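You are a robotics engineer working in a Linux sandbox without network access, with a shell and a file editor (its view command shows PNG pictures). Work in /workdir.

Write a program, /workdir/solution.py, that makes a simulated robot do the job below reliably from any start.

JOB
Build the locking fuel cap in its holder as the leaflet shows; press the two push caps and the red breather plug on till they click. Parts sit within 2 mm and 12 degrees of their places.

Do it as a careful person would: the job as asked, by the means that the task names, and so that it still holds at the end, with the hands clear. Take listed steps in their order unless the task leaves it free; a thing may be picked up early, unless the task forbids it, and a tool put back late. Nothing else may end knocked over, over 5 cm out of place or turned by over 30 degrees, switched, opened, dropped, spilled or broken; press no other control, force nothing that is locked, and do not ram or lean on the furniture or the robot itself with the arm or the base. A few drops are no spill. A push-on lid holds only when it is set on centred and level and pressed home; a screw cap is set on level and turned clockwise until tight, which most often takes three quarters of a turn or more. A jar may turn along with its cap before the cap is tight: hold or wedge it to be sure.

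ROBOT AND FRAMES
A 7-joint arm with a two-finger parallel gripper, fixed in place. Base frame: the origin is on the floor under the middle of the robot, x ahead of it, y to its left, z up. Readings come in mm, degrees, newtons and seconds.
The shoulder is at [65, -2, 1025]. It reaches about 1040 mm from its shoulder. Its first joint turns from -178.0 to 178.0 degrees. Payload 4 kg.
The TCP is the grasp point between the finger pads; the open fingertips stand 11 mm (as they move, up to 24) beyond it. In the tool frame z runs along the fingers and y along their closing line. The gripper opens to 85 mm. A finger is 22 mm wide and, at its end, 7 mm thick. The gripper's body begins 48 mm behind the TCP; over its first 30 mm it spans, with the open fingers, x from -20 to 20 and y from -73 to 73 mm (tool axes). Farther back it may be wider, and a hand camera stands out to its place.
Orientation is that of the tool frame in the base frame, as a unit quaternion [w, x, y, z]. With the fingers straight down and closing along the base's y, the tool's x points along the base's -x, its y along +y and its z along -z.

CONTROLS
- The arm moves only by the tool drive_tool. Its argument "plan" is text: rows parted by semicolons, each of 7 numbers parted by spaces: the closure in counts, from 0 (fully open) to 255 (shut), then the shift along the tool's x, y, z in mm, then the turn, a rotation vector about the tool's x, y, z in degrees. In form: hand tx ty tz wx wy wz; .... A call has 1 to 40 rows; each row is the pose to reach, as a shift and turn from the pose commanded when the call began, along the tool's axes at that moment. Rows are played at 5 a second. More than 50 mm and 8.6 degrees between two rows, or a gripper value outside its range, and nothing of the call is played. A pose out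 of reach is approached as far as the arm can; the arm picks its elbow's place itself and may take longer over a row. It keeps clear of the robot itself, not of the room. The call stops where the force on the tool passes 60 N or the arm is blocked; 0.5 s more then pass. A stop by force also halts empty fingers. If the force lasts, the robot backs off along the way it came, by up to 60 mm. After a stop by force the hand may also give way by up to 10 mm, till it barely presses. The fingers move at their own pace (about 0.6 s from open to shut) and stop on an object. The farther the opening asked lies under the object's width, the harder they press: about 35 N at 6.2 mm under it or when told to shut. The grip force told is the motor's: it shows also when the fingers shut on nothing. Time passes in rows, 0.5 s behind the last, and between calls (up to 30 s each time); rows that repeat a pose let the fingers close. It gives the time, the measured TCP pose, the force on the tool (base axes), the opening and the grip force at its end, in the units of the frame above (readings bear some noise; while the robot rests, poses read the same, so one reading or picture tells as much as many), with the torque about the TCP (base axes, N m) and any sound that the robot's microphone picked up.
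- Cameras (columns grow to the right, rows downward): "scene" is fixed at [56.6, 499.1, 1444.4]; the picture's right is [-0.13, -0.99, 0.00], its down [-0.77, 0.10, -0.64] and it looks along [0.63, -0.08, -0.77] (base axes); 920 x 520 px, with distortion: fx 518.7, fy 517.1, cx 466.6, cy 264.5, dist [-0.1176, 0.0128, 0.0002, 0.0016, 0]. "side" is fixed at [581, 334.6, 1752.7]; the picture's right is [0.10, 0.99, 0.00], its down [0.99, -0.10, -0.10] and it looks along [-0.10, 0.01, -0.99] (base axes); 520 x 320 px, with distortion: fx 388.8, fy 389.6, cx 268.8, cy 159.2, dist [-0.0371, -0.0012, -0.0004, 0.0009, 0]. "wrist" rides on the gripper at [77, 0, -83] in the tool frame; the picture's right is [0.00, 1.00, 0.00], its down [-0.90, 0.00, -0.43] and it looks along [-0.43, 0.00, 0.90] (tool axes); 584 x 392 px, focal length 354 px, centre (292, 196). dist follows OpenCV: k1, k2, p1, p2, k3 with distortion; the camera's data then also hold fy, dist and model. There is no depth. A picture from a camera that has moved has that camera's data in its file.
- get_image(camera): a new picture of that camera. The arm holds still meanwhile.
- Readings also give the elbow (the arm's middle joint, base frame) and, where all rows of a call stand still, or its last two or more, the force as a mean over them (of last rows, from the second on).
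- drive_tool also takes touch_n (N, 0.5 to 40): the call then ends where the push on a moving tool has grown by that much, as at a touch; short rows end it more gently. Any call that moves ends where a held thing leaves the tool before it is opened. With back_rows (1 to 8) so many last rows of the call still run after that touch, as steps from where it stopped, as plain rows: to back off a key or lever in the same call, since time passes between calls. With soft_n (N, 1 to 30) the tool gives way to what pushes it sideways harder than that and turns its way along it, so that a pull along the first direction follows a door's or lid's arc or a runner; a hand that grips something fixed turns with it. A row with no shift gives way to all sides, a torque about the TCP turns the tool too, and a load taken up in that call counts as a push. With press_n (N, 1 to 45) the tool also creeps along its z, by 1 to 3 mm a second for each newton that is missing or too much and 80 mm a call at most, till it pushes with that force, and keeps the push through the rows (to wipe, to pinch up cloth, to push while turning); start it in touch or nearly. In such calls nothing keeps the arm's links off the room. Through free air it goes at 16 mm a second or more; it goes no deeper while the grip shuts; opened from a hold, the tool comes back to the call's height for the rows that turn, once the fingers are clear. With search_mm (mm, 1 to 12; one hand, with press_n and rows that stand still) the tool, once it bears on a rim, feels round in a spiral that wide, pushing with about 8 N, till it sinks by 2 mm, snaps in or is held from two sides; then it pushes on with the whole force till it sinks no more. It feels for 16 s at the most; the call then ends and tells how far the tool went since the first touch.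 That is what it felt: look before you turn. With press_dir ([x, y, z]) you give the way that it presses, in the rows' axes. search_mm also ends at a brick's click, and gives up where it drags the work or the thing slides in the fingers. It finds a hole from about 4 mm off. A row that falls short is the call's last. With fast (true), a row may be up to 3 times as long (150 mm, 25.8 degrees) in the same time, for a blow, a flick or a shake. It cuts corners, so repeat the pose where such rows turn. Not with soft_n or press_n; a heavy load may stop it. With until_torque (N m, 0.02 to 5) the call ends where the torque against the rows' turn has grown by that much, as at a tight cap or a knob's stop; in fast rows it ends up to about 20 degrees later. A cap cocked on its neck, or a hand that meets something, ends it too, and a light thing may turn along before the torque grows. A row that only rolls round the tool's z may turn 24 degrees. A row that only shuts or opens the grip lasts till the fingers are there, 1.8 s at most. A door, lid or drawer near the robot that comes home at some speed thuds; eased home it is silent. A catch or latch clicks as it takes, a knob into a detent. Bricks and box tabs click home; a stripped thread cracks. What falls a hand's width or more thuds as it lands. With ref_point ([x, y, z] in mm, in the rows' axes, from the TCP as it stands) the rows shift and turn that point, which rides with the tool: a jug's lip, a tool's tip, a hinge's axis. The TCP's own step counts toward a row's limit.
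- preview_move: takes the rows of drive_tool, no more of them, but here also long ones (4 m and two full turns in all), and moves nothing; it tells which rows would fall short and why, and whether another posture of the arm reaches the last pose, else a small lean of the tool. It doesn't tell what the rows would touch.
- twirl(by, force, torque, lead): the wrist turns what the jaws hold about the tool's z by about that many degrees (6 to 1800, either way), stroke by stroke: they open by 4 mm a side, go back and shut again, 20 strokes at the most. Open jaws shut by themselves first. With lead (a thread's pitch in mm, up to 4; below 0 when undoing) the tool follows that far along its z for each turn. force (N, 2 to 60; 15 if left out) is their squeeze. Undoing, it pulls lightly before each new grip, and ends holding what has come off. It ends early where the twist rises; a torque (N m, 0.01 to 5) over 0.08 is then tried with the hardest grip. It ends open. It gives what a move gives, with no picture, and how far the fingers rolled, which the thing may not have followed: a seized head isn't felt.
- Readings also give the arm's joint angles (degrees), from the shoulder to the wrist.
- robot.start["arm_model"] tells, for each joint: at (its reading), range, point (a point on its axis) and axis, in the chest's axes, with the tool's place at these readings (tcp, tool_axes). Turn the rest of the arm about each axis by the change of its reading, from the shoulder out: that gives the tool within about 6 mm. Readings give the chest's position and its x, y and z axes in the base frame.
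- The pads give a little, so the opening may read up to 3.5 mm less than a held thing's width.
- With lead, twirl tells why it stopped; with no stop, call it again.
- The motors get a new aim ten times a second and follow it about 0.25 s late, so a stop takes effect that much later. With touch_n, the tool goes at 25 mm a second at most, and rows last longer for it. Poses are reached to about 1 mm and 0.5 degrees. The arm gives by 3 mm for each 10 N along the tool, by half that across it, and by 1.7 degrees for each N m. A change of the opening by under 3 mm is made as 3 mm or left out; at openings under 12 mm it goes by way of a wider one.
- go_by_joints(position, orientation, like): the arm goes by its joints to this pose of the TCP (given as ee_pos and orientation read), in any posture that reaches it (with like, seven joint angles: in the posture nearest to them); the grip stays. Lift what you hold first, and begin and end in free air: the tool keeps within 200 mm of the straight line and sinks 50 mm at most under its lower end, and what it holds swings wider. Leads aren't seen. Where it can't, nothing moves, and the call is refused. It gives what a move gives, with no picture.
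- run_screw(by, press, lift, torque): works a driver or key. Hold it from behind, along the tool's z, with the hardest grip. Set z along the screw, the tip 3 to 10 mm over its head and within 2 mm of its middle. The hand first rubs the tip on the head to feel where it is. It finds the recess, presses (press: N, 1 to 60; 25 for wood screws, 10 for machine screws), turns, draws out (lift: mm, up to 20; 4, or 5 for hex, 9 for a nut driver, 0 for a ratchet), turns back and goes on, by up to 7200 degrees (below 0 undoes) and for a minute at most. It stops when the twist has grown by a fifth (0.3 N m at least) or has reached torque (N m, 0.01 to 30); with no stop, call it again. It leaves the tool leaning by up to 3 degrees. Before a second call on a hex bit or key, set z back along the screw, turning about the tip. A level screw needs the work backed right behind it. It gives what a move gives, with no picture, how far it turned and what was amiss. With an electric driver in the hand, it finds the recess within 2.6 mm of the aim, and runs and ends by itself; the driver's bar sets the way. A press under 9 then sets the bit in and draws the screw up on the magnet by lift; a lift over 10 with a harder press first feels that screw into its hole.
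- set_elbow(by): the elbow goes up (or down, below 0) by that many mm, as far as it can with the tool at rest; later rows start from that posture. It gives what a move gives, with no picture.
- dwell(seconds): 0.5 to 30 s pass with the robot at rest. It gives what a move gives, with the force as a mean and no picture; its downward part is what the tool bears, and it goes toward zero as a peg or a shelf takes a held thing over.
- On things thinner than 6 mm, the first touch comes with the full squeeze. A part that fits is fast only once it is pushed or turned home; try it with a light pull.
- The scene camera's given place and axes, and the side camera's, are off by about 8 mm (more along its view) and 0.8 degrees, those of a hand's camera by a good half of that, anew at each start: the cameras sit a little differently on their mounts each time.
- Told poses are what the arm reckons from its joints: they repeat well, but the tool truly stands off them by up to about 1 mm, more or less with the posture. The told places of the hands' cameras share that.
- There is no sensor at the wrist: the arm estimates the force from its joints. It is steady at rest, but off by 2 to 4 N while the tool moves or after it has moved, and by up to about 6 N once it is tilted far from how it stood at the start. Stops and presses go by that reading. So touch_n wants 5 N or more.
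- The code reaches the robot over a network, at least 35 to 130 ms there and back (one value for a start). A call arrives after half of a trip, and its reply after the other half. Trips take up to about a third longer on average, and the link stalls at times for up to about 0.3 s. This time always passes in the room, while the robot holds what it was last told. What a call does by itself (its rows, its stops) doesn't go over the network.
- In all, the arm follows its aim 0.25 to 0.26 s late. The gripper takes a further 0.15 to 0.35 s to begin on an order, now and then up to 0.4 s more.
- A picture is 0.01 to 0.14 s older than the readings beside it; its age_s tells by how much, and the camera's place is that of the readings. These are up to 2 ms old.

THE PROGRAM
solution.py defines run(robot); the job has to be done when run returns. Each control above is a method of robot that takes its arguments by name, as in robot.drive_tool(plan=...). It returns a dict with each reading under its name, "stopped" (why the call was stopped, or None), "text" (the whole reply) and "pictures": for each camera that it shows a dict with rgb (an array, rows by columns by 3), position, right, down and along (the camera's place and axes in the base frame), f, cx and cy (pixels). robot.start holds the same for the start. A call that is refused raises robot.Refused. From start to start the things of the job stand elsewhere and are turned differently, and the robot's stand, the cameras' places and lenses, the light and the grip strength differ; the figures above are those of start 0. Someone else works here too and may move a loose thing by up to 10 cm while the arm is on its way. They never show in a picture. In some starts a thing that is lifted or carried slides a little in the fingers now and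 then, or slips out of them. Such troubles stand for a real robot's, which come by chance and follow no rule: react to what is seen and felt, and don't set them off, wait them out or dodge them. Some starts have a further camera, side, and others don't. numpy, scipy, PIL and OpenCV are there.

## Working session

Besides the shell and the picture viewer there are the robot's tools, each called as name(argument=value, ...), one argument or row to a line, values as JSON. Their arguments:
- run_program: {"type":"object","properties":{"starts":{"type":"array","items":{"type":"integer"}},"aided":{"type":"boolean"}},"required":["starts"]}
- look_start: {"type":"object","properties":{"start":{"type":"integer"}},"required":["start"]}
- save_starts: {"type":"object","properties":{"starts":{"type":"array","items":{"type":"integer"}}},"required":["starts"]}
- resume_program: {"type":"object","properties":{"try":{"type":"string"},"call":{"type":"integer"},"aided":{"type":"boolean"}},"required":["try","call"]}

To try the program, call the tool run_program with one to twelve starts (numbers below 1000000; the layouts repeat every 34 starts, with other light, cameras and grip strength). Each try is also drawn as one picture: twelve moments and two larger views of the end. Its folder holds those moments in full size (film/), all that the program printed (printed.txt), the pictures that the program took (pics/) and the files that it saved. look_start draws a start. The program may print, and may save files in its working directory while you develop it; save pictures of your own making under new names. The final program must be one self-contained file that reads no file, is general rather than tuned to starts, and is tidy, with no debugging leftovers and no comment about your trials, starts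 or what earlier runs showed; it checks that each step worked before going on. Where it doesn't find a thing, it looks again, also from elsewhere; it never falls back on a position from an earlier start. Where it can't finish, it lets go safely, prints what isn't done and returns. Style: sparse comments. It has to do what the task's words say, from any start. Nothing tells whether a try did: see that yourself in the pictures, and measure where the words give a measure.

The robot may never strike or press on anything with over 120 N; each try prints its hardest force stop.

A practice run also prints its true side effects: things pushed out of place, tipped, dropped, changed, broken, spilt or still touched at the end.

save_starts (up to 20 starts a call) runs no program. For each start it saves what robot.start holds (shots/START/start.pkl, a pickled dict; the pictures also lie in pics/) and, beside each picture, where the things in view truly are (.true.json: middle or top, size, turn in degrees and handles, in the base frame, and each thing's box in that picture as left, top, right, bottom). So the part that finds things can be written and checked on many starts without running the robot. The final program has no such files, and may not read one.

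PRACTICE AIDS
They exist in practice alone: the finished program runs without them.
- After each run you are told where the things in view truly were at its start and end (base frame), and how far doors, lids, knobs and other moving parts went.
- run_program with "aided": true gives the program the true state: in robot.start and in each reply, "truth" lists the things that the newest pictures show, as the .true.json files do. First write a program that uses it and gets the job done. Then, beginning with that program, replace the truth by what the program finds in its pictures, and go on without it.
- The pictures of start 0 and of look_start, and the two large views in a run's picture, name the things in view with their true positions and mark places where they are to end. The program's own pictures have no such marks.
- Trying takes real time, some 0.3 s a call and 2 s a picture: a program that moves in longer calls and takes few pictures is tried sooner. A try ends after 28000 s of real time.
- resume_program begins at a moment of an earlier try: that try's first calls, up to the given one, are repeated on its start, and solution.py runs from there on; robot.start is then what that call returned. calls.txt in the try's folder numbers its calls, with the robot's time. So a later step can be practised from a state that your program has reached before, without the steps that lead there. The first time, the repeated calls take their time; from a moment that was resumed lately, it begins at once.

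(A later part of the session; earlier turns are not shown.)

```bash
cd /workdir; ls; wc -l src/*.py; cat src/a_head.py src/b_shape.py src/c_parts.py
```

```text
base.py
c1.py
c10.py
c11.py
c2.py
c3.py
c4.pkl
c4.py
c5.py
c6.py
c7.py
c8.py
c9.py
cal0.npy
cs0.pkl
d1.py
d2.py
d3.py
d4.py
data.py
e1.py
e2.py
e3.py
e4.py
lib.py
m1.py
m1b.py
m2.py
m3.py
m4.py
m5.py
m6.py
m7.py
m8.py
m9.py
meas.py
pics
runs
s1.py
sh.py
shots
solution.py
src
st.py
start0
tr.py
vw.py
x1.py
x2.py
x3.py
x4.py
x5.py
xh.py
   75 src/a_head.py
  123 src/b_shape.py
  137 src/c_parts.py
  154 src/d_view.py
   93 src/e_arm.py
  103 src/f_eye.py
  170 src/g_scene.py
  855 total
"""Builds the locking fuel cap in its holder.

Parts are found and measured by fitting edge models to pictures of the hand camera, which is
calibrated on the holder. Lengths are in mm, angles in degrees, poses are 4 x 4 matrices.
"""
import cv2
import numpy as np
from scipy.optimize import least_squares
from scipy.spatial.transform import Rotation

X, Y, Z = np.eye(3)


def pose(at=(0, 0, 0), turn=(0, 0, 0)):
    T = np.eye(4)
    T[:3, :3] = cv2.Rodrigues(np.radians(np.asarray(turn, float)))[0]
    T[:3, 3] = at
    return T


def shift(x=0.0, y=0.0, z=0.0):
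    return pose((x, y, z))


def spin(axis, angle):
    return pose(turn=axis * angle)


def inv(T):
    out = np.eye(4)
    out[:3, :3] = T[:3, :3].T
    out[:3, 3] = -T[:3, :3].T @ T[:3, 3]
    return out


def apply(T, points):
    return np.asarray(points, float) @ T[:3, :3].T + T[:3, 3]


def turn_of(T):
    return Rotation.from_matrix(T[:3, :3]).as_rotvec(degrees=True)


def yaw_of(T):
    return np.degrees(np.arctan2(T[1, 0] - T[0, 1], T[0, 0] + T[1, 1]))


def heading(v):
    return np.degrees(np.arctan2(v[1], v[0]))


def norm(v):
    return np.linalg.norm(v, axis=-1)


def wrap(angle, period=360.0):
    return (angle + period / 2) % period - period / 2


def angle_between(a, b):
    return np.degrees(np.arccos(np.clip(a @ b / (norm(a) * norm(b)), -1, 1)))


def moved(T, by):
    out = T.copy()
    out[:3, 3] += by
    return out


def placed(T, at):
    out = T.copy()
    out[:3, 3] = at
    return out


class Shape:
    """A solid of cones and blocks, added or cut in order, with the edges that a picture can show."""

    def __init__(self, step=1.0):
        self.step = step
        self.solids, self.walls, self.lines = [], [], []

    def ring(self, r, z, at=(0, 0)):
        a = np.linspace(0, 2 * np.pi, max(12, int(2 * np.pi * r / self.step)), endpoint=False)
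        c, s = np.cos(a), np.sin(a)
        self.lines.append(np.c_[at[0] + r * c, at[1] + r * s, z + 0 * a, -s, c, 0 * a])
        return self

    def line(self, a, b):
        a, b = np.array(a, float), np.array(b, float)
        n = max(2, int(norm(b - a) / self.step))
        t = (np.arange(n)[:, None] + 0.5) / n
        self.lines.append(np.c_[a + (b - a) * t, np.tile((b - a) / norm(b - a), (n, 1))])
        return self

    def cone(self, r, z0, z1, at=(0, 0), top=None, cut=False, rims=(0, 1)):
        top = r if top is None else top
        slope = (top - r) / (z1 - z0)

        def holds(p):
            z = p[..., 2]
            inside = (p[..., 0] - at[0]) ** 2 + (p[..., 1] - at[1]) ** 2 < (r + slope * (z - z0)) ** 2
            return inside & (z >= z0) & (z <= z1)
        self.solids.append((holds, cut))
        for k in rims:
            self.ring((r, top)[k], (z0, z1)[k], at)
        n = round(np.hypot(z1 - z0, top - r) / self.step)
        if not cut and n:
            self.walls += [(*at, z0 + h, r + slope * h, slope) for h in (np.arange(n) + 0.5) / n * (z1 - z0)]
        return self

    def prism(self, outline, y0, y1, cut=False, edges=True):
        """The convex outline, (x, z) counter-clockwise, drawn out along y."""
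        sides = list(zip(outline, outline[1:] + outline[:1]))

        def holds(p):
            inside = (p[..., 1] >= y0) & (p[..., 1] <= y1)
            for a, b in sides:
                inside &= (b[0] - a[0]) * (p[..., 2] - a[1]) >= (b[1] - a[1]) * (p[..., 0] - a[0])
            return inside
        self.solids.append((holds, cut))
        for a, b in sides if edges else ():
            self.line((a[0], y0, a[1]), (a[0], y1, a[1]))
            for y in (y0, y1):
                self.line((a[0], y, a[1]), (b[0], y, b[1]))
        return self

    def block(self, xs, ys, zs, **how):
        return self.prism([(xs[0], zs[0]), (xs[1], zs[0]), (xs[1], zs[1]), (xs[0], zs[1])], *ys, **how)

    def holds(self, points):
        inside = np.zeros(points.shape[:-1], bool)
        for holds, cut in self.solids:
            inside = inside & ~holds(points) if cut else inside | holds(points)
        return inside

    def finish(self):
        """Keeps the lines that are real creases, and samples the solid on a grid for quick sight tests."""
        lines = np.vstack(self.lines)
        u = np.cross(lines[:, 3:], [0.31, 0.17, 0.93])
        u /= norm(u)[:, None]
        a = np.linspace(0, 2 * np.pi, 48, endpoint=False)[:, None, None]
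        share = self.holds(lines[:, :3] + 0.15 * (np.cos(a) * u + np.sin(a) * np.cross(lines[:, 3:], u))).mean(0)
        self.low, self.high = lines[:, :3].min(0) - 1, lines[:, :3].max(0) + 1
        lines = lines[(abs(share - 0.5) > 0.06) & (abs(share - 0.5) < 0.45)]
        self.lines = lines[np.sort(np.unique(lines[:, :3].round(1), axis=0, return_index=True)[1])]
        self.walls = np.array(self.walls).reshape(-1, 5)
        return self

    def hides(self, points, eye):
        """Whether the solid stands between the points and the eye, both in its own frame."""
        way = eye - points
        way = np.where(abs(way) < 1e-6, 1e-6, way) / norm(way)[:, None]
        a, b = (self.low - points) / way, (self.high - points) / way
        near, far = np.maximum(np.minimum(a, b).max(1), 0.6), np.maximum(a, b).min(1)
        hidden = far > near
        if hidden.any():
            t = near[hidden, None] + (far - near)[hidden, None] * np.linspace(0, 1, 30) ** 1.5
            hidden[hidden] = self.holds(points[hidden, None] + way[hidden, None] * t[..., None]).any(1)
        return hidden

    def edges(self, eye):
        """Points and directions of the creases and outlines that show from the eye."""
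        x, y, z, r, slope = self.walls.T
        c = (r + slope * (eye[2] - z)) / np.maximum(np.hypot(eye[0] - x, eye[1] - y), 1e-6)
        found = [self.lines]
        for side in (-1, 1):
            a = np.arctan2(eye[1] - y, eye[0] - x) + side * np.arccos(np.clip(c, -1, 1))
            out = np.c_[np.cos(a), np.sin(a), 0 * a]
            rim = np.c_[x, y, z] + out * r[:, None]
            real = (abs(c) < 1) & self.holds(rim - 0.1 * out) & ~self.holds(rim + 0.1 * out)
            found.append(np.c_[rim, out * slope[:, None] + Z][real])
        found = np.vstack(found)
        return found[~self.hides(found[:, :3], eye)]


class Group:
    """Shapes at fixed poses that act as one."""

    def __init__(self, items):
        self.items = items

    def hides(self, points, eye, but=None):
        hidden = np.zeros(len(points), bool)
        for k, (shape, T) in enumerate(self.items):
            if k != but:
                hidden |= shape.hides(apply(inv(T), points), apply(inv(T), eye))
        return hidden

    def edges(self, eye):
        found = []
        for k, (shape, T) in enumerate(self.items):
            lines = shape.edges(apply(inv(T), eye))
            lines = np.c_[apply(T, lines[:, :3]), lines[:, 3:] @ T[:3, :3].T]
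            found.append(lines[~self.hides(lines[:, :3], eye, but=k)])
        return np.vstack(found)


POST, PIN, OPEN = 14.5, 15.0, 85.0
CORNERS = np.array([(-1, -1), (1, -1), (1, 1), (-1, 1)])
BOLTS = CORNERS * (53, 36)
PLATE_TOP, BOARD_TOP, PEDESTAL_TOP = 8.0, 12.0, 20.0


def holder_shape():
    s = Shape(2).block((-61, 61), (-45, 45), (0, PLATE_TOP)).cone(44, PLATE_TOP, 16.7, rims=(1,))
    s.cone(40, PLATE_TOP, 16.7, cut=True, rims=(1,))
    for at in BOLTS:
        s.cone(4.2, PLATE_TOP, 10.8, at, rims=(1,))
    return s


def shell_shape():
    s = Shape(1.2).cone(39, 0, 12.5, rims=(1,)).cone(36.2, 5, 12.5, cut=True, rims=(1,))
    s.cone(21.6, 3, 18, rims=(1,)).cone(21.6, 18, 19, top=20.4, rims=(1,)).cone(18, 3, 19, cut=True, rims=(1,))
    s.cone(10.1, 3, 25.8, rims=(1,)).cone(7.1, 3, 25.8, cut=True, rims=(1,))
    s.block((-10.5, 10.5), (-1.7, 1.7), (3, 25.8), cut=True)
    for y in (-POST, POST):
        s.cone(2, 3, 45, (0, y), rims=()).cone(2, 45, 46.1, (0, y), top=1.3, rims=(1,))
    return s


def barrel_shape():
    s = Shape(0.7).cone(6.8, 0, 20.4).block((-3.5, 3.5), (-1.25, 1.25), (20.4, 29.8))
    for z in np.arange(5) * 3.0 + 5.2:
        s.block((-8.8, 8.8), (-1.3, 1.3), (z, z + 1), edges=z > 16)
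    for x in (-8.8, 8.8):
        for y in (-1.3, 1.3):
            s.line((x, y, 5.2), (x, y, 18.2))
    return s


def ring_shape(outer, inner, height):
    return Shape(1.5).cone(outer, 0, height).cone(inner, 0, height, cut=True)


def gasket_shape():
    s = Shape(1.5).cone(28, 0, 1, top=29, rims=(1,)).cone(29, 1, 4.4, rims=(1,)).cone(29, 4.4, 5.4, top=28, rims=(1,))
    return s.cone(22, 0, 4.4, cut=True, rims=(1,)).cone(22, 4.4, 5.4, top=22.8, cut=True, rims=(1,)).ring(22, 0.01)


def body_shape():
    s = Shape().cone(21, 0, 10.9).cone(10.3, 0, 10.9, cut=True)
    s.block((-22, 22), (-7.4, 7.4), (7, 10.9), cut=True).ring(21, 7).ring(10.3, 7)
    for side in (-1, 1):
        s.cone(4.15, 10.9, 17.3, (0, side * POST)).cone(2.45, 0, 17.3, (0, side * POST), cut=True)
        s.cone(1.8, 7, 14, (side * PIN, 0), rims=(0,)).cone(1.8, 14, 15, (side * PIN, 0), top=1.1, rims=(1,))
    return s


def cam_shape():
    return Shape(0.6).cone(6.6, 0, 10).block((-3.7, 3.7), (-1.65, 1.65), (0, 10), cut=True)


def latch_shape():
    outline = [(-7.7, 0), (12.2, 0), (12.2, 1.9), (5, 10), (-7.7, 10)]
    return Shape(0.7).prism(outline, -7, 7).cone(2.05, 0, 10, cut=True)


def cover_shape():
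    s = Shape().cone(21, 0, 2.4).cone(4.15, 0, 2.4, cut=True)
    for y in (-POST, POST):
        s.cone(2.35, 0, 2.4, (0, y), cut=True)
    return s


def cap_shape():
    s = Shape(0.6).cone(5.9, 0, 6.7).cone(5.9, 6.7, 8.6, top=5, rims=()).cone(5, 8.6, 9.6, top=2, rims=())
    return s.cone(2, 0, 7, cut=True, rims=(0,))


def plug_shape():
    s = Shape(0.6).cone(3.6, 0, 2.8).cone(6.95, 2.8, 10.9).cone(6.95, 10.9, 12, top=6)
    return s.cone(1.2, 4, 12, cut=True)


def circle(r, z, n=16):
    a = np.linspace(0, 2 * np.pi, n, endpoint=False)
    return np.c_[r * np.cos(a), r * np.sin(a), np.full(n, z)]


class Kind:
    """A kind of part. Its core lies inside the solid; tint is its colour against white, shade its contrast."""

    def __init__(self, name, shape, radius, height, core, tint, shade=0, period=0, count=1, flips=False, rolls=()):
        self.name, self.shape, self.radius, self.height = name, shape.finish(), radius, height
        self.core, self.tint, self.shade, self.period, self.count = circle(*core), np.array(tint), shade, period, count
        self.middle, self.large = Z * height / 2, radius > 15
        self.rests = [np.eye(4)] + [shift(z=height) @ spin(X, 180)] * flips
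        self.rests += [shift(-height / 2, 0, radius) @ spin(Y, 90) @ spin(Z, roll) for roll in rolls]

    def likeness(self, tone):
        """How well tones, taken against white and the surroundings, suit this kind. Glare takes colour away."""
        strength = np.clip(tone[..., :2] @ self.tint / (self.tint @ self.tint + 1e-9), 0.55, 1.3)
        miss = norm(tone[..., :2] - strength[..., None] * self.tint) / (0.09 + 0.25 * norm(self.tint) + 0.06 * (self.shade < 0))
        return np.exp(-miss ** 4 / 2) * (np.clip(tone[..., 2] * self.shade / 0.2, 0, 1) if self.shade else 1)

    def resting_poses(self, at):
        """Every way to rest over this point, in lists of one attitude each."""
        for rest in self.rests:
            period = 360 if abs(rest[2, 2]) < 0.5 else self.period
            yield [pose(at, Z * yaw) @ rest for yaw in range(0, period or 1, 15)]


HOLDER, SHELL = holder_shape().finish(), shell_shape().finish()
BOARD = Shape(6).block((-95, 95), (-95, 95), (0, BOARD_TOP)).finish()
LEAFLET = Shape(6).prism([(0, 0), (190, 0), (139, 265)], -210, 210).finish()
STEEL, BRASS, WOOD, GREEN = (-0.08, 0.1), (0.17, -0.65), (0.17, -0.14), (-0.21, 0.0)
BARREL = Kind("barrel", barrel_shape(), 6.8, 29.8, (4, 17), STEEL, period=180, rolls=(55, 90, 125))
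SPRING = Kind("spring", ring_shape(24.2, 22.3, 5.5), 24.2, 5.5, (23.3, 3), (0.03, 0.02), shade=-1)
PLATE = Kind("plate", ring_shape(30, 22.4, 2.3), 30, 2.3, (26, 1), BRASS)
GASKET = Kind("gasket", gasket_shape(), 29, 5.4, (25.5, 3), (-0.65, -0.35))
BODY = Kind("body", body_shape(), 21, 17.3, (17, 5), STEEL, period=180)
CAM = Kind("cam", cam_shape(), 6.6, 10, (4.8, 7), (0, 0), shade=1, period=180, rolls=(0, 60, 120))
LATCH = Kind("latch", latch_shape(), 7, 10, (4, 6), BRASS, period=360, count=2)
COVER = Kind("cover", cover_shape(), 21, 2.4, (9, 1), (-0.02, 0.04), period=180)
CAP = Kind("cap", cap_shape(), 5.9, 9.6, (3.5, 5), (-0.05, 0.08), shade=-1, count=2, flips=True, rolls=(0,))
PLUG = Kind("plug", plug_shape(), 6.95, 12, (4, 7), (0.8, 0), flips=True, rolls=(0,))
KINDS = [BARREL, SPRING, PLATE, GASKET, BODY, CAM, LATCH, COVER, CAP, PLUG]


def fingertip(width):
    """How far the fingertips stand beyond the TCP at this opening."""
    return np.sqrt(57.5 ** 2 - (width - 11) ** 2 / 4) - 33.4


def fingers_shape(width):
    s, tip = Shape(50), fingertip(width)
    for side in (-1, 1):
        for half, inner, outer, end in ((11.5, 0.2, 7.5, 0.5), (8.5, 7, 14.5, -7.5), (14, 1, 60, -38)):
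            ys = sorted((side * (width / 2 + inner), side * (width / 2 + outer)))
            s.block((-half, half), ys, (tip - 60, tip + end))
    return s.finish()
```

```bash
cd /workdir; cat src/d_view.py src/e_arm.py
```

```text
class View:
    """A picture of the hand camera, with the camera's and the tool's pose."""

    def __init__(self, picture, width):
        self.told = pose(picture["position"])
        u, _, v = np.linalg.svd(np.c_[picture["right"], picture["down"], picture["along"]])
        self.told[:3, :3] = u @ v
        self.cam = self.tool = self.told
        self.f, self.centre = picture["f"], np.array([picture["cx"], picture["cy"]]) - 0.5
        self.rgb = picture["rgb"]
        self.size = np.array(self.rgb.shape[1::-1])
        self.fingers = fingers_shape(width)
        self.image = cv2.GaussianBlur(np.sqrt(self.rgb.astype(np.float32) + 6) * 16, (0, 0), 0.7)
        gx, gy = (cv2.Sobel(self.image, cv2.CV_32F, *d, scale=0.125) for d in ((1, 0), (0, 1)))
        power = (gx * gx + gy * gy).sum(2)
        self.noise = max(2.5 * np.sqrt(np.percentile(power, 35)), 2.0)
        # Edge directions as doubled angles, so that the sign of an edge doesn't count.
        self.grain = np.dstack([(gx * gx - gy * gy).sum(2), 2 * (gx * gy).sum(2)]) / (power + self.noise ** 2)[..., None]
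        self.grain = self.grain.astype(np.float32)

    @property
    def eye(self):
        return self.cam[:3, 3]

    def project(self, points):
        q = apply(inv(self.cam), points)
        return q[..., :2] / np.maximum(q[..., 2:], 1e-3) * self.f + self.centre

    def at_height(self, pixels, z):
        q = (np.asarray(pixels, float) - self.centre) / self.f
        way = q @ self.cam[:3, :2].T + self.cam[:3, 2]
        return self.eye + way * ((z - self.eye[2]) / np.minimum(way[..., 2], -1e-3))[..., None]

    def shows(self, points, others=(), border=3):
        uv = self.project(points)
        seen = ((uv > border) & (uv < self.size - 1 - border)).all(-1)
        for shape, T in [(self.fingers, self.tool), *others]:
            if seen.any():
                seen[seen] = ~shape.hides(apply(inv(T), points[seen]), apply(inv(T), self.eye))
        return seen

    def tones(self, points):
        """Log colours at the points that show: red and blue against green, and brightness."""
        seen = self.shows(points)
        col, row = self.project(points[seen]).round().astype(int).T
        r, g, b = np.log((self.image[row, col] / 16) ** 2 + 2).T
        return seen, np.c_[r - g, b - g, (r + g + b) / 3]

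    def edges(self, shape, T, others=()):
        """The model's edges that show here, in the model's frame."""
        lines = shape.edges(apply(inv(T), self.eye))
        lines = lines[self.shows(apply(T, lines[:, :3]), others)]
        way = apply(inv(T), self.eye) - lines[:, :3]
        return lines[norm(np.cross(way, lines[:, 3:])) > 0.25 * norm(way)]

    def draw(self, lines, T):
        """Pixels of the edges and the normals across them."""
        uv = self.project(apply(T, lines[:, :3]))
        along = self.project(apply(T, lines[:, :3] + 0.1 * lines[:, 3:])) - uv
        return uv, along[:, ::-1] * [-1, 1] / np.maximum(norm(along), 1e-9)[:, None]

    def nearest_edges(self, uv, normal, reach):
        """For each pixel, the offset of the picture's edge along the normal, and its weight."""
        steps = np.arange(-int(6 * reach + 5), int(6 * reach + 5) + 1) / 3
        profile = sample(self.image, uv[:, None] + normal[:, None] * steps[:, None], cv2.INTER_CUBIC)
        slope, steps = norm(profile[:, 4:] - profile[:, :-4]) * 0.75, steps[2:-2]
        left, mid, right = slope[:, :-2], slope[:, 1:-1], slope[:, 2:]
        merit = np.sqrt(mid) * ((mid >= left) & (mid > right)) * np.exp(-0.5 * (steps[1:-1] / reach) ** 2)
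        at = np.arange(len(uv)), merit.argmax(1)
        left, mid, right = left[at], mid[at], right[at]
        offset = steps[1:-1][at[1]] + np.clip((left - right) / np.minimum(left - 2 * mid + right, -1e-6), -1, 1) / 6
        return offset, (merit[at] > 0) * mid ** 2 / (mid ** 2 + 4 * self.noise ** 2)

    def agreement(self, lines, T):
        """How well the picture's edges run along the model's, from -1 to 1."""
        if len(lines) < 12:
            return 0.0
        uv, normal = self.draw(lines, T)
        return float((sample(self.grain, uv[:, None])[:, 0] * doubled(normal)).sum(1).mean())

    def pull(self, points, normal):
        """Pixels along the normals for each mm that the points move."""
        q = apply(inv(self.cam), points)
        return np.c_[normal, -(normal * q[:, :2]).sum(1) / q[:, 2]] * self.f / q[:, 2:] @ self.cam[:3, :3].T


def sample(image, uv, how=cv2.INTER_LINEAR):
    return cv2.remap(image, uv.astype(np.float32), None, how, borderMode=cv2.BORDER_REPLICATE)


def doubled(normal):
    return np.c_[normal[:, 0] ** 2 - normal[:, 1] ** 2, 2 * normal[:, 0] * normal[:, 1]]


def search(view, shape, poses, radius, others=()):
    """Slides each pose level by up to radius to where it suits the picture; the best come first."""
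    found = []
    for T in poses:
        lines = view.edges(shape, T, others)
        if len(lines) < 12:
            continue
        uv, normal = view.draw(lines, T)
        middle = apply(T, lines[:, :3].mean(0))
        reach = int(radius * view.f / norm(middle - view.eye)) + 1
        low = np.floor(uv.min(0)).astype(int) - 1
        size = np.ceil(uv.max(0)).astype(int) + 2 - low
        stamp = np.zeros((size[1], size[0], 2), np.float32)
        cell = np.round(uv - low).astype(int)
        np.add.at(stamp, (cell[:, 1], cell[:, 0]), doubled(normal) / len(uv))
        window = cv2.warpAffine(view.grain, np.c_[np.eye(2), reach - low], tuple(map(int, size + 2 * reach)))
        _, score, _, at = cv2.minMaxLoc(cv2.matchTemplate(window, stamp, cv2.TM_CCORR))
        found.append((score, moved(T, view.at_height(view.project(middle) + at - reach, middle[2]) - middle)))
    return sorted(found, key=lambda item: -item[0])


def solve(rows, misses, weights, slack, drift, reach):
    """A robust least-squares step; drift is how far the unknowns already are from their prior."""
    step = np.zeros(len(slack))
    for _ in range(4):
        w = weights / (1 + (2.5 * (misses - rows @ step) / reach) ** 2)
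        step = np.linalg.solve(rows.T @ (rows * w[:, None]) + np.diag(1 / slack ** 2),
                               rows.T @ (w * misses) - drift / slack ** 2)
    return step


def nudged(T, step, axes=np.eye(3)):
    """The pose shifted, and turned about its own origin, along these axes."""
    return placed(pose(turn=axes @ step[3:]) @ T, T[:3, 3] + axes @ step[:3])


def slopes(view, lines, T, reach, axes=np.eye(3)):
    """How the edges' pixels follow a nudge of the pose, how far they miss, and their weights."""
    uv, normal = view.draw(lines, T)
    points = apply(T, lines[:, :3])
    pull = view.pull(points, normal)
    rows = np.c_[pull @ axes, np.radians(np.cross(points - T[:3, 3], pull) @ axes)]
    return (rows, *view.nearest_edges(uv, normal, reach))


def fit(views, shape, prior, slack, others=(), axes=np.eye(3), reaches=(2.5, 1.5, 1.2, 0.9, 0.9)):
    """The pose that lays the model's edges on the pictures', and how well they agree."""
    slack, drift, T = np.array(slack, float), np.zeros(6), prior
    for k, reach in enumerate(reaches):
        if k % 2 == 0 and k < len(reaches) - 1:
            seen = [(view, view.edges(shape, T, others)) for view in views]
            seen = [(view, lines) for view, lines in seen if len(lines) >= 12]
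        if not seen:
            return prior, 0.0
        data = zip(*(slopes(view, lines, T, reach, axes) for view, lines in seen))
        drift += solve(*map(np.concatenate, data), slack, drift, reach)
        T = nudged(prior, drift, axes)
    return T, np.mean([view.agreement(lines, T) for view, lines in seen])


DOWN = spin(Y, 180)


def hand_pose(at, yaw, lean=(0, 0, 0)):
    """The tool pointing down, turned by yaw, then swung by the level rotation vector lean."""
    return pose(at, lean) @ spin(Z, yaw) @ DOWN


def yaw_and_lean(T):
    axis = np.cross(-Z, T[:3, 2])
    lean = axis / max(norm(axis), 1e-9) * angle_between(-Z, T[:3, 2])
    return yaw_of(pose(turn=-lean) @ T @ DOWN), lean


class Arm:
    """Drives the tool to poses in the base frame and keeps track of what was commanded."""

    def __init__(self, robot):
        self.robot, self.closure = robot, 0
        self.read(robot.start)
        self.aim = self.now
        model = robot.start["arm_model"]
        joints = np.array(model["point"]) + robot.start["chest position"]
        self.base = np.r_[joints[0, :2], joints[1, 2]]
        self.upper, self.fore = norm(joints[3] - joints[1]), norm(joints[5] - joints[3])
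        self.hand = norm(np.add(model["tcp"], robot.start["chest position"]) - joints[5])

    def read(self, reply):
        w, x, y, z = reply["orientation"]
        self.reply, self.width = reply, reply["gripper_width"]
        self.now = pose(reply["ee_pos"], Rotation.from_quat([x, y, z, w]).as_rotvec(degrees=True))

    def posture(self, T):
        """With the elbow up: the reach to spare, the wrist's bend and the hand's roll at this pose."""
        to_wrist = T[:3, 3] - self.hand * T[:3, 2] - self.base
        span, out = norm(to_wrist), np.r_[to_wrist[:2], 0] / norm(to_wrist[:2])
        sag = np.arccos(np.clip((span ** 2 + self.fore ** 2 - self.upper ** 2) / (2 * span * self.fore), -1, 1))
        pitch = np.arctan2(to_wrist[2], to_wrist @ out) - sag
        fore = out * np.cos(pitch) + Z * np.sin(pitch)
        hinge = np.cross(fore, T[:3, 2])
        bend = angle_between(fore, T[:3, 2]) * np.sign(hinge @ np.cross(Z, out))
        return self.upper + self.fore - span, bend, heading([-hinge @ T[:3, 1], hinge @ T[:3, 0]])

    def reaches(self, T, spare=10):
        left, bend, roll = self.posture(T)
        return spare < left < 370 and 22 < bend < 110 and abs(roll) < 165

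    def play(self, poses, **how):
        """Plays the poses as rows; False if the call ended early."""
        for k in range(0, len(poses), 40):
            rows = [inv(self.aim) @ T for T in poses[k:k + 40]]
            plan = ";".join("%d %.2f %.2f %.2f %.3f %.3f %.3f" % (self.closure, *T[:3, 3], *turn_of(T)) for T in rows)
            self.read(self.robot.drive_tool(plan=plan, **how))
            self.aim = poses[k:k + 40][-1]
            if self.reply["stopped"] or "out of reach" in self.reply["text"]:
                self.aim = self.now
                return False
        return True

    def line(self, start, end, step):
        """Rows from start to end that keep the wrist's roll inside its range."""
        (yaw0, lean0), (yaw1, lean1) = yaw_and_lean(start), yaw_and_lean(end)
        roll0, roll1 = self.posture(start)[2], self.posture(end)[2]
        if start is self.aim:
            roll0 += 360 * round((self.reply["joint angles"][6] - roll0) / 360)
        if abs(roll1 - roll0) > 340:
            roll1 = roll0
        turn = roll1 - roll0 + wrap(yaw1 - yaw0 - roll1 + roll0)
        way = end[:3, 3] - start[:3, 3]
        n = int(max(norm(way) / step, (abs(turn) + norm(lean1 - lean0)) / 8.3)) + 1
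        return [hand_pose(start[:3, 3] + way * t, yaw0 + turn * t, lean0 + (lean1 - lean0) * t)
                for t in np.arange(1, n + 1) / n]

    def follow(self, poses, step=45.0):
        """Goes through the poses in free air."""
        rows = []
        for start, end in zip([self.aim] + poses, poses):
            rows += self.line(start, end, step)
        done = self.play(rows)
        miss = inv(self.aim) @ self.now
        trust = 1.0 if norm(miss[:3, 3]) > 1.3 or norm(turn_of(miss)) > 0.8 else 0.3
        self.aim = self.aim @ pose(miss[:3, 3] * trust, turn_of(miss) * trust)
        return done

    def slide(self, by, step=10.0, **how):
        n = int(norm(np.asarray(by, float)) / step) + 1
        return self.play([moved(self.aim, np.multiply(by, (k + 1) / n)) for k in range(n)], **how)

    def grip(self, width):
        self.closure = int(np.clip(round(255 - 3 * width), 0, 255))
        self.play([self.aim] * 2)
```

```bash
cd /workdir; cat src/f_eye.py src/g_scene.py
```

```text
class Eye:
    """The hand camera: takes views, and learns how it truly sits on the hand."""

    def __init__(self, arm):
        self.arm, self.fault, self.mounts = arm, np.eye(4), []
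        self.look()

    def look(self):
        view = View(self.arm.robot.get_image(camera="wrist")["pictures"]["wrist"], self.arm.width)
        self.mounts.append(inv(self.arm.now) @ view.told)
        self.mount = pose(np.median([T[:3, 3] for T in self.mounts], 0), np.median([turn_of(T) for T in self.mounts], 0))
        view.cam, view.tool = view.told @ self.fault, view.told @ inv(self.mount)
        return view

    def viewpoint(self, at, distance, yaw, tilt=0, aside=0):
        """The tool pose that shows this point at this distance, that far below the picture's middle."""
        T = spin(Z, yaw) @ DOWN @ spin(Y, tilt)
        return placed(T, at - apply(T @ self.mount @ self.fault, [0, aside, distance]))

    def sight_fingertips(self, views):
        """The point between the fully open fingertips, in the camera's frame."""
        tip, edges = fingertip(OPEN), Shape()
        for y in (-OPEN / 2, OPEN / 2):
            edges.line((-7, y, tip), (7, y, tip))
        slack, drift = np.array([0.01, 5, 5, 0.01, 0.01, 0.01]), np.zeros(6)
        for reach in (3, 2, 1.2, 0.9):
            data = zip(*(slopes(view, np.vstack(edges.lines), view.tool @ pose(drift[:3]), reach, view.tool[:3, :3])
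                         for view in views))
            drift += solve(*map(np.concatenate, data), slack, drift, reach)
        return apply(inv(self.mount @ self.fault), drift[:3] + Z * tip)

    def calibrate(self, sightings, holder, tips=None):
        """Sightings are views with the holder's pose in the camera's frame. Gives the holder and the scatter."""
        def misses(x):
            fault = pose(x[:3], x[3:6])
            out = [x[:3] / (4, 4, 8), x[3:6] / 0.4]
            if tips is not None:
                out.append((apply(self.mount @ fault, tips) - Z * fingertip(OPEN))[1:] / 0.15)
            for view, seen in sightings:
                reckoned = inv(view.told @ fault) @ pose(x[6:9], Z * x[9])
                far = max(norm(seen[:3, 3]) / 200, 1)
                out.append((apply(reckoned, 12 * Z) - apply(seen, 12 * Z)) / (0.25 * far, 0.25 * far, 0.4 * far ** 2))
                out.append(turn_of(inv(reckoned) @ seen) / (0.8, 0.8, 0.2))
            return np.concatenate(out)
        best = least_squares(misses, np.r_[np.zeros(6), holder[:3, 3], yaw_of(holder)], loss="soft_l1")
        self.fault = pose(best.x[:3], best.x[3:6])
        for view, _ in sightings:
            view.cam = view.told @ self.fault
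        return pose(best.x[6:9], Z * best.x[9]), best.fun.std()


def sight_holder(view, guess, depth, turn, radius):
    """The holder's pose in a view, where its distance, turn and place are this uncertain."""
    way = guess[:3, 3] - view.eye
    steps = np.arange(-int(50 * depth / norm(way)), int(50 * depth / norm(way)) + 1) / 50
    poses = [moved(guess, way * s) @ spin(Z, a) for s in steps for a in np.arange(-turn, turn + 1, 2)]
    fits = [fit([view], HOLDER, T, (3, 3, 3, 0.3, 0.3, 1)) for _, T in search(view, HOLDER, poses, radius)[:3]]
    return max(fits, key=lambda item: item[1], default=(guess, 0.0))


def peaks(response, apart, least):
    """Pixels of the local maxima, strongest first."""
    row, col = np.nonzero((response >= cv2.dilate(response, np.ones((int(apart) | 1,) * 2))) & (response > least))
    return np.c_[col, row][np.argsort(-response[row, col])]


def roundness(view, radii):
    """For each pixel, how well circles of these radii round it suit the picture's edges."""
    half = int(max(radii)) + 3
    offset = np.mgrid[-half:half + 1, -half:half + 1][::-1].reshape(2, -1).T
    weight = sum(np.maximum(1 - abs(norm(offset) - r), 0) for r in radii)
    stamp = doubled(offset / np.maximum(norm(offset), 1)[:, None]) * (weight / weight.sum())[:, None]
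    stamp = stamp.reshape(2 * half + 1, -1, 2)
    return sum(cv2.filter2D(view.grain[..., k], -1, stamp[..., k], borderType=cv2.BORDER_CONSTANT) for k in (0, 1))


def busyness(view, radius):
    """For each pixel, how much of its surroundings is edges that run in different directions."""
    grain = view.grain * norm(view.grain)[..., None]
    mean = cv2.GaussianBlur(np.dstack([grain, norm(grain)]), (0, 0), radius)
    return mean[..., 2] - norm(mean[..., :2])


def spot_holder(view):
    """The holder's pose in a view from straight above, at any distance: a pale ring on a green plate."""
    rings = []
    for distance in np.geomspace(220, 700, 40):
        response = roundness(view, view.f / distance * np.array([44, 39.5]))
        for pixel in peaks(response, 30, 0.25)[:4]:
            at = view.at_height(pixel, view.eye[2] - distance)
            ring, plate = view.tones(at + circle(42, 0, 32))[1], view.tones(at + circle(49, -8, 32))[1]
            if len(ring) > 24 and len(plate) > 24:
                contrast = plate - np.median(ring, 0)
                green = (norm(contrast[:, :2] - GREEN) < 0.12) & (contrast[:, 2] < -0.2)
                rings.append((response[pixel[1], pixel[0]] * green.mean(), at - 16 * Z))
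    fits = []
    for score, at in sorted(rings, key=lambda item: -item[0])[:3]:
        if score > 0.1:
            found = search(view, HOLDER, [pose(at, Z * yaw) for yaw in range(-90, 90, 3)], 4)
            fits += [sight_holder(view, T, 16, 2, 4) for _, T in found[:1]]
    return max(fits, key=lambda item: item[1], default=(None, 0.0))


class Part:
    def __init__(self, kind, T, score=0.0):
        self.kind, self.T, self.score = kind, T, score

    @property
    def middle(self):
        return apply(self.T, self.kind.middle)

    @property
    def points(self):
        return apply(self.T, self.kind.hull)


class Chart:
    """The views' colours laid out on a level plane round the holder."""
    CELL, CELLS = 3.0, 400

    def __init__(self, views, scene, height):
        steps = (np.arange(self.CELLS) - self.CELLS // 2) * self.CELL
        self.points = np.dstack([*np.meshgrid(steps, steps), np.full((self.CELLS,) * 2, height)]) + scene.holder[:3, 3]
        self.tones, nearest = np.full(self.points.shape, np.nan), np.full(self.points.shape[:2], np.inf)
        for view in views:
            seen, tones = view.tones(self.points)
            on_bench = norm(tones[:, :2] - scene.bench_tint) < 0.08
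            if on_bench.any():
                distance = norm(self.points[seen] - view.eye)
                tones = tones - np.r_[scene.white, np.median(tones[on_bench, 2])]
                self.tones[seen] = np.where((distance < nearest[seen])[:, None], tones, self.tones[seen])
                nearest[seen] = np.minimum(distance, nearest[seen])

    def match(self, mask, stamp, yaws):
        """The pose at which a stamp, a function of x and y, agrees best with the mask."""
        signs = np.where(np.isnan(self.tones[..., 0]), 0, mask * 2 - 1).astype(np.float32)
        y, x = np.mgrid[-78:79, -78:79] * self.CELL
        found = []
        for yaw in yaws:
            c, s = np.cos(np.radians(yaw)), np.sin(np.radians(yaw))
            kernel = stamp(c * x + s * y, c * y - s * x)
            kernel = np.where(kernel > 0, 0.5 / (kernel > 0).sum(), 0.5 * kernel / (kernel < 0).sum())
            _, score, _, (col, row) = cv2.minMaxLoc(cv2.filter2D(signs, -1, kernel, borderType=cv2.BORDER_CONSTANT))
            found.append((score, pose(self.points[row, col], Z * yaw)))
        return max(found, key=lambda item: item[0])


def board_stamp(x, y):
    out = np.maximum(abs(x), abs(y)) - 95
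    return np.where(abs(out) < 18, -np.sign(out), 0)


def leaflet_stamp(x, y):
    out = np.maximum(-x, abs(y) - 210)
    return np.where((out < 15) & (x < 15), -np.sign(out), 0)


class Scene:
    """What stands on the bench."""

    def __init__(self, holder, views):
        self.holder, self.bench = holder, holder[2, 3]
        self.white, self.bench_tint = (np.median(np.vstack([view.tones(apply(holder, ring))[1] for view in views]), 0)[:2]
                                       for ring in (circle(42, 16.7, 40), circle(90, 0, 40)))
        self.leaflet, self.outline, self.pedestals, self.loose = None, None, [], []
        self.flats = [(holder, (61, 45), PLATE_TOP)]
        self.built = [(HOLDER, holder), (SHELL, holder @ shift(z=PLATE_TOP))]

    def find_furniture(self, views):
        """The bench's outline, the leaflet and the boards."""
        chart = Chart(views, self, 0)
        tint, light = chart.tones[..., :2], chart.tones[..., 2]
        bare = (norm(tint + self.white - self.bench_tint) < 0.07) & (abs(light) < 0.4)
        bare = cv2.morphologyEx(bare.astype(np.uint8), cv2.MORPH_OPEN, np.ones((9, 9))) > 0
        self.outline = cv2.convexHull(chart.points[bare][:, :2].astype(np.float32))
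        away = round(heading(self.holder[:3, 3]))
        score, T = chart.match((norm(tint) < 0.09) & (light > 0.05), leaflet_stamp, range(away - 90, away + 90))
        self.leaflet = T if score > 0.3 else None
        chart = Chart(views, self, BOARD_TOP)
        wood, self.flats = norm(chart.tones[..., :2] - WOOD) < 0.13, self.flats[:1]
        for _ in range(2):
            score, T = chart.match(wood, board_stamp, np.arange(0, 90, 1.5))
            if score > 0.4:
                T, _ = fit(views, BOARD, moved(T, -BOARD_TOP * Z), (2, 2, 0.01, 0.01, 0.01, 1))
                self.flats.append((T, (95, 95), BOARD_TOP))
                wood &= abs(apply(inv(T), chart.points)[..., :2]).max(-1) > 100

    def inside(self, at):
        """How far this place lies from the bench's edge."""
        return cv2.pointPolygonTest(self.outline, (float(at[0]), float(at[1])), True)

    def ground(self, at):
        """The height of the flat top at this place."""
        return self.bench + max([top * (abs(apply(inv(T), at)[:2]) < half).all() for T, half, top in self.flats])

    def levels(self, at, kind):
        """The heights at which a part might rest at about this place."""
        if kind.large and any(norm(abs(apply(inv(T), at)[:2]) - 50) < 14 for T, _, _ in self.flats[1:]):
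            return [self.bench + PEDESTAL_TOP]
        return sorted({self.ground(at + step) for step in circle(11, 0, 8)})

    def likeness(self, views, kind, T):
        """How well the colour at this pose suits the kind, from 0 to 1."""
        found = []
        for view in views:
            inner = view.tones(apply(T, kind.core))[1]
            outer = view.tones(apply(T, kind.middle) + circle(kind.radius + 7, 0))[1]
            if len(inner) > 7 and len(outer) > 3:
                found.append(kind.likeness(np.median(inner, 0) - np.r_[self.white, np.median(outer[:, 2])]))
        return np.mean(found) if found else 0.0

    def has_colour(self, view, kind, at):
        """Whether anything close to this point has the kind's colour."""
        disc = np.vstack([circle(r, kind.core[0, 2]) for r in norm(kind.core[0, :2]) + np.arange(-3, 4, 1.5)])
        inner, outer = view.tones(at + disc)[1], view.tones(at + circle(kind.radius + 9, 0))[1]
        return len(outer) > 3 and (kind.likeness(inner - np.r_[self.white, np.median(outer[:, 2])]) > 0.5).sum() > 6

    def recognise(self, views, kind, at, radius, others=(), enough=1.0):
        """The resting pose near this point on a flat top that suits the views best."""
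        best = Part(kind, pose(at))
        for poses in kind.resting_poses(at):
            for suits, T in search(views[0], kind.shape, poses, radius, others)[:2]:
                if suits > 0.15 and self.likeness(views, kind, T) > 0.2:
                    T, agreement = fit(views, kind.shape, T, (2, 2, 0.01, 0.01, 0.01, 6 if poses[1:] else 0.01), others)
                    best = max(best, Part(kind, T, agreement * self.likeness(views, kind, T)), key=lambda part: part.score)
            if best.score > enough:
                break
        return best

    def seeds(self, views, large):
        """Places where the views from straight above show a round or a small thing."""
        found, screens = [], [(LEAFLET, self.leaflet)] if self.leaflet is not None else []
        known = np.vstack([apply(T, np.c_[CORNERS * half - 3 * CORNERS, np.full(4, top)]) for T, half, top in self.flats]
                          + [apply(self.holder, np.c_[BOLTS, np.full(4, PLATE_TOP)])])
        for view in views:
            scale = view.f / (view.eye[2] - self.bench - 15)
            if large:
                pixels = peaks(np.max([roundness(view, [r * scale]) for r in (20.6, 21.5, 22.5)], 0), 20 * scale, 0.5)
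            else:
                pixels = peaks(busyness(view, 6 * scale), 14 * scale, 0.27)
            for pixel in pixels:
                at = view.at_height(pixel, self.ground(view.at_height(pixel, self.bench + 15)) + 8)
                plain = norm(view.project(known) - pixel).min() > 7 * scale and norm(at - self.holder[:3, 3]) > 48
                if plain and self.inside(at) > 12 and view.shows(at + circle(8, 0), screens).all():
                    found.append((norm(at - view.eye), at))
        places = []
        for _, at in sorted(found, key=lambda item: item[0]):
            if all(norm(at - other) > 8 for other in places):
                places.append(at)
        return places

    def find_parts(self, views, wanted):
        """Adds the wanted kinds of parts, one for each entry, as far as the views show them. Gives the rest."""
        wanted, seeds = list(wanted), {large: self.seeds(views, large) for large in (True, False)}
        for kinds in ((PLATE, GASKET, SPRING, BODY, COVER), (PLUG, LATCH, CAM, CAP), (BARREL,)):
            found = []
            for at in seeds[kinds[0].large]:
                near = sorted((view for view in views if view.shows(at + circle(12, 0)).all()),
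                              key=lambda view: norm(view.eye - at))[:2]
                for z in self.levels(at, kinds[0]) if near and not self.taken(at, 4) else ():
                    place = near[0].at_height(near[0].project(at), z + 8) - 8 * Z
                    found += [self.recognise(near, kind, place, 8, enough=0.55) for kind in kinds
                              if kind in wanted and self.has_colour(near[0], kind, place)]
            for part in sorted(found, key=lambda part: -part.score):
                if part.score > 0.2 and part.kind in wanted and not self.taken(part.middle, part.kind.radius - 2):
                    wanted.remove(part.kind)
                    self.loose.append(part)
        return wanted

    def taken(self, at, radius):
        return any(norm((part.middle - at)[:2]) < part.kind.radius + radius for part in self.loose)
```

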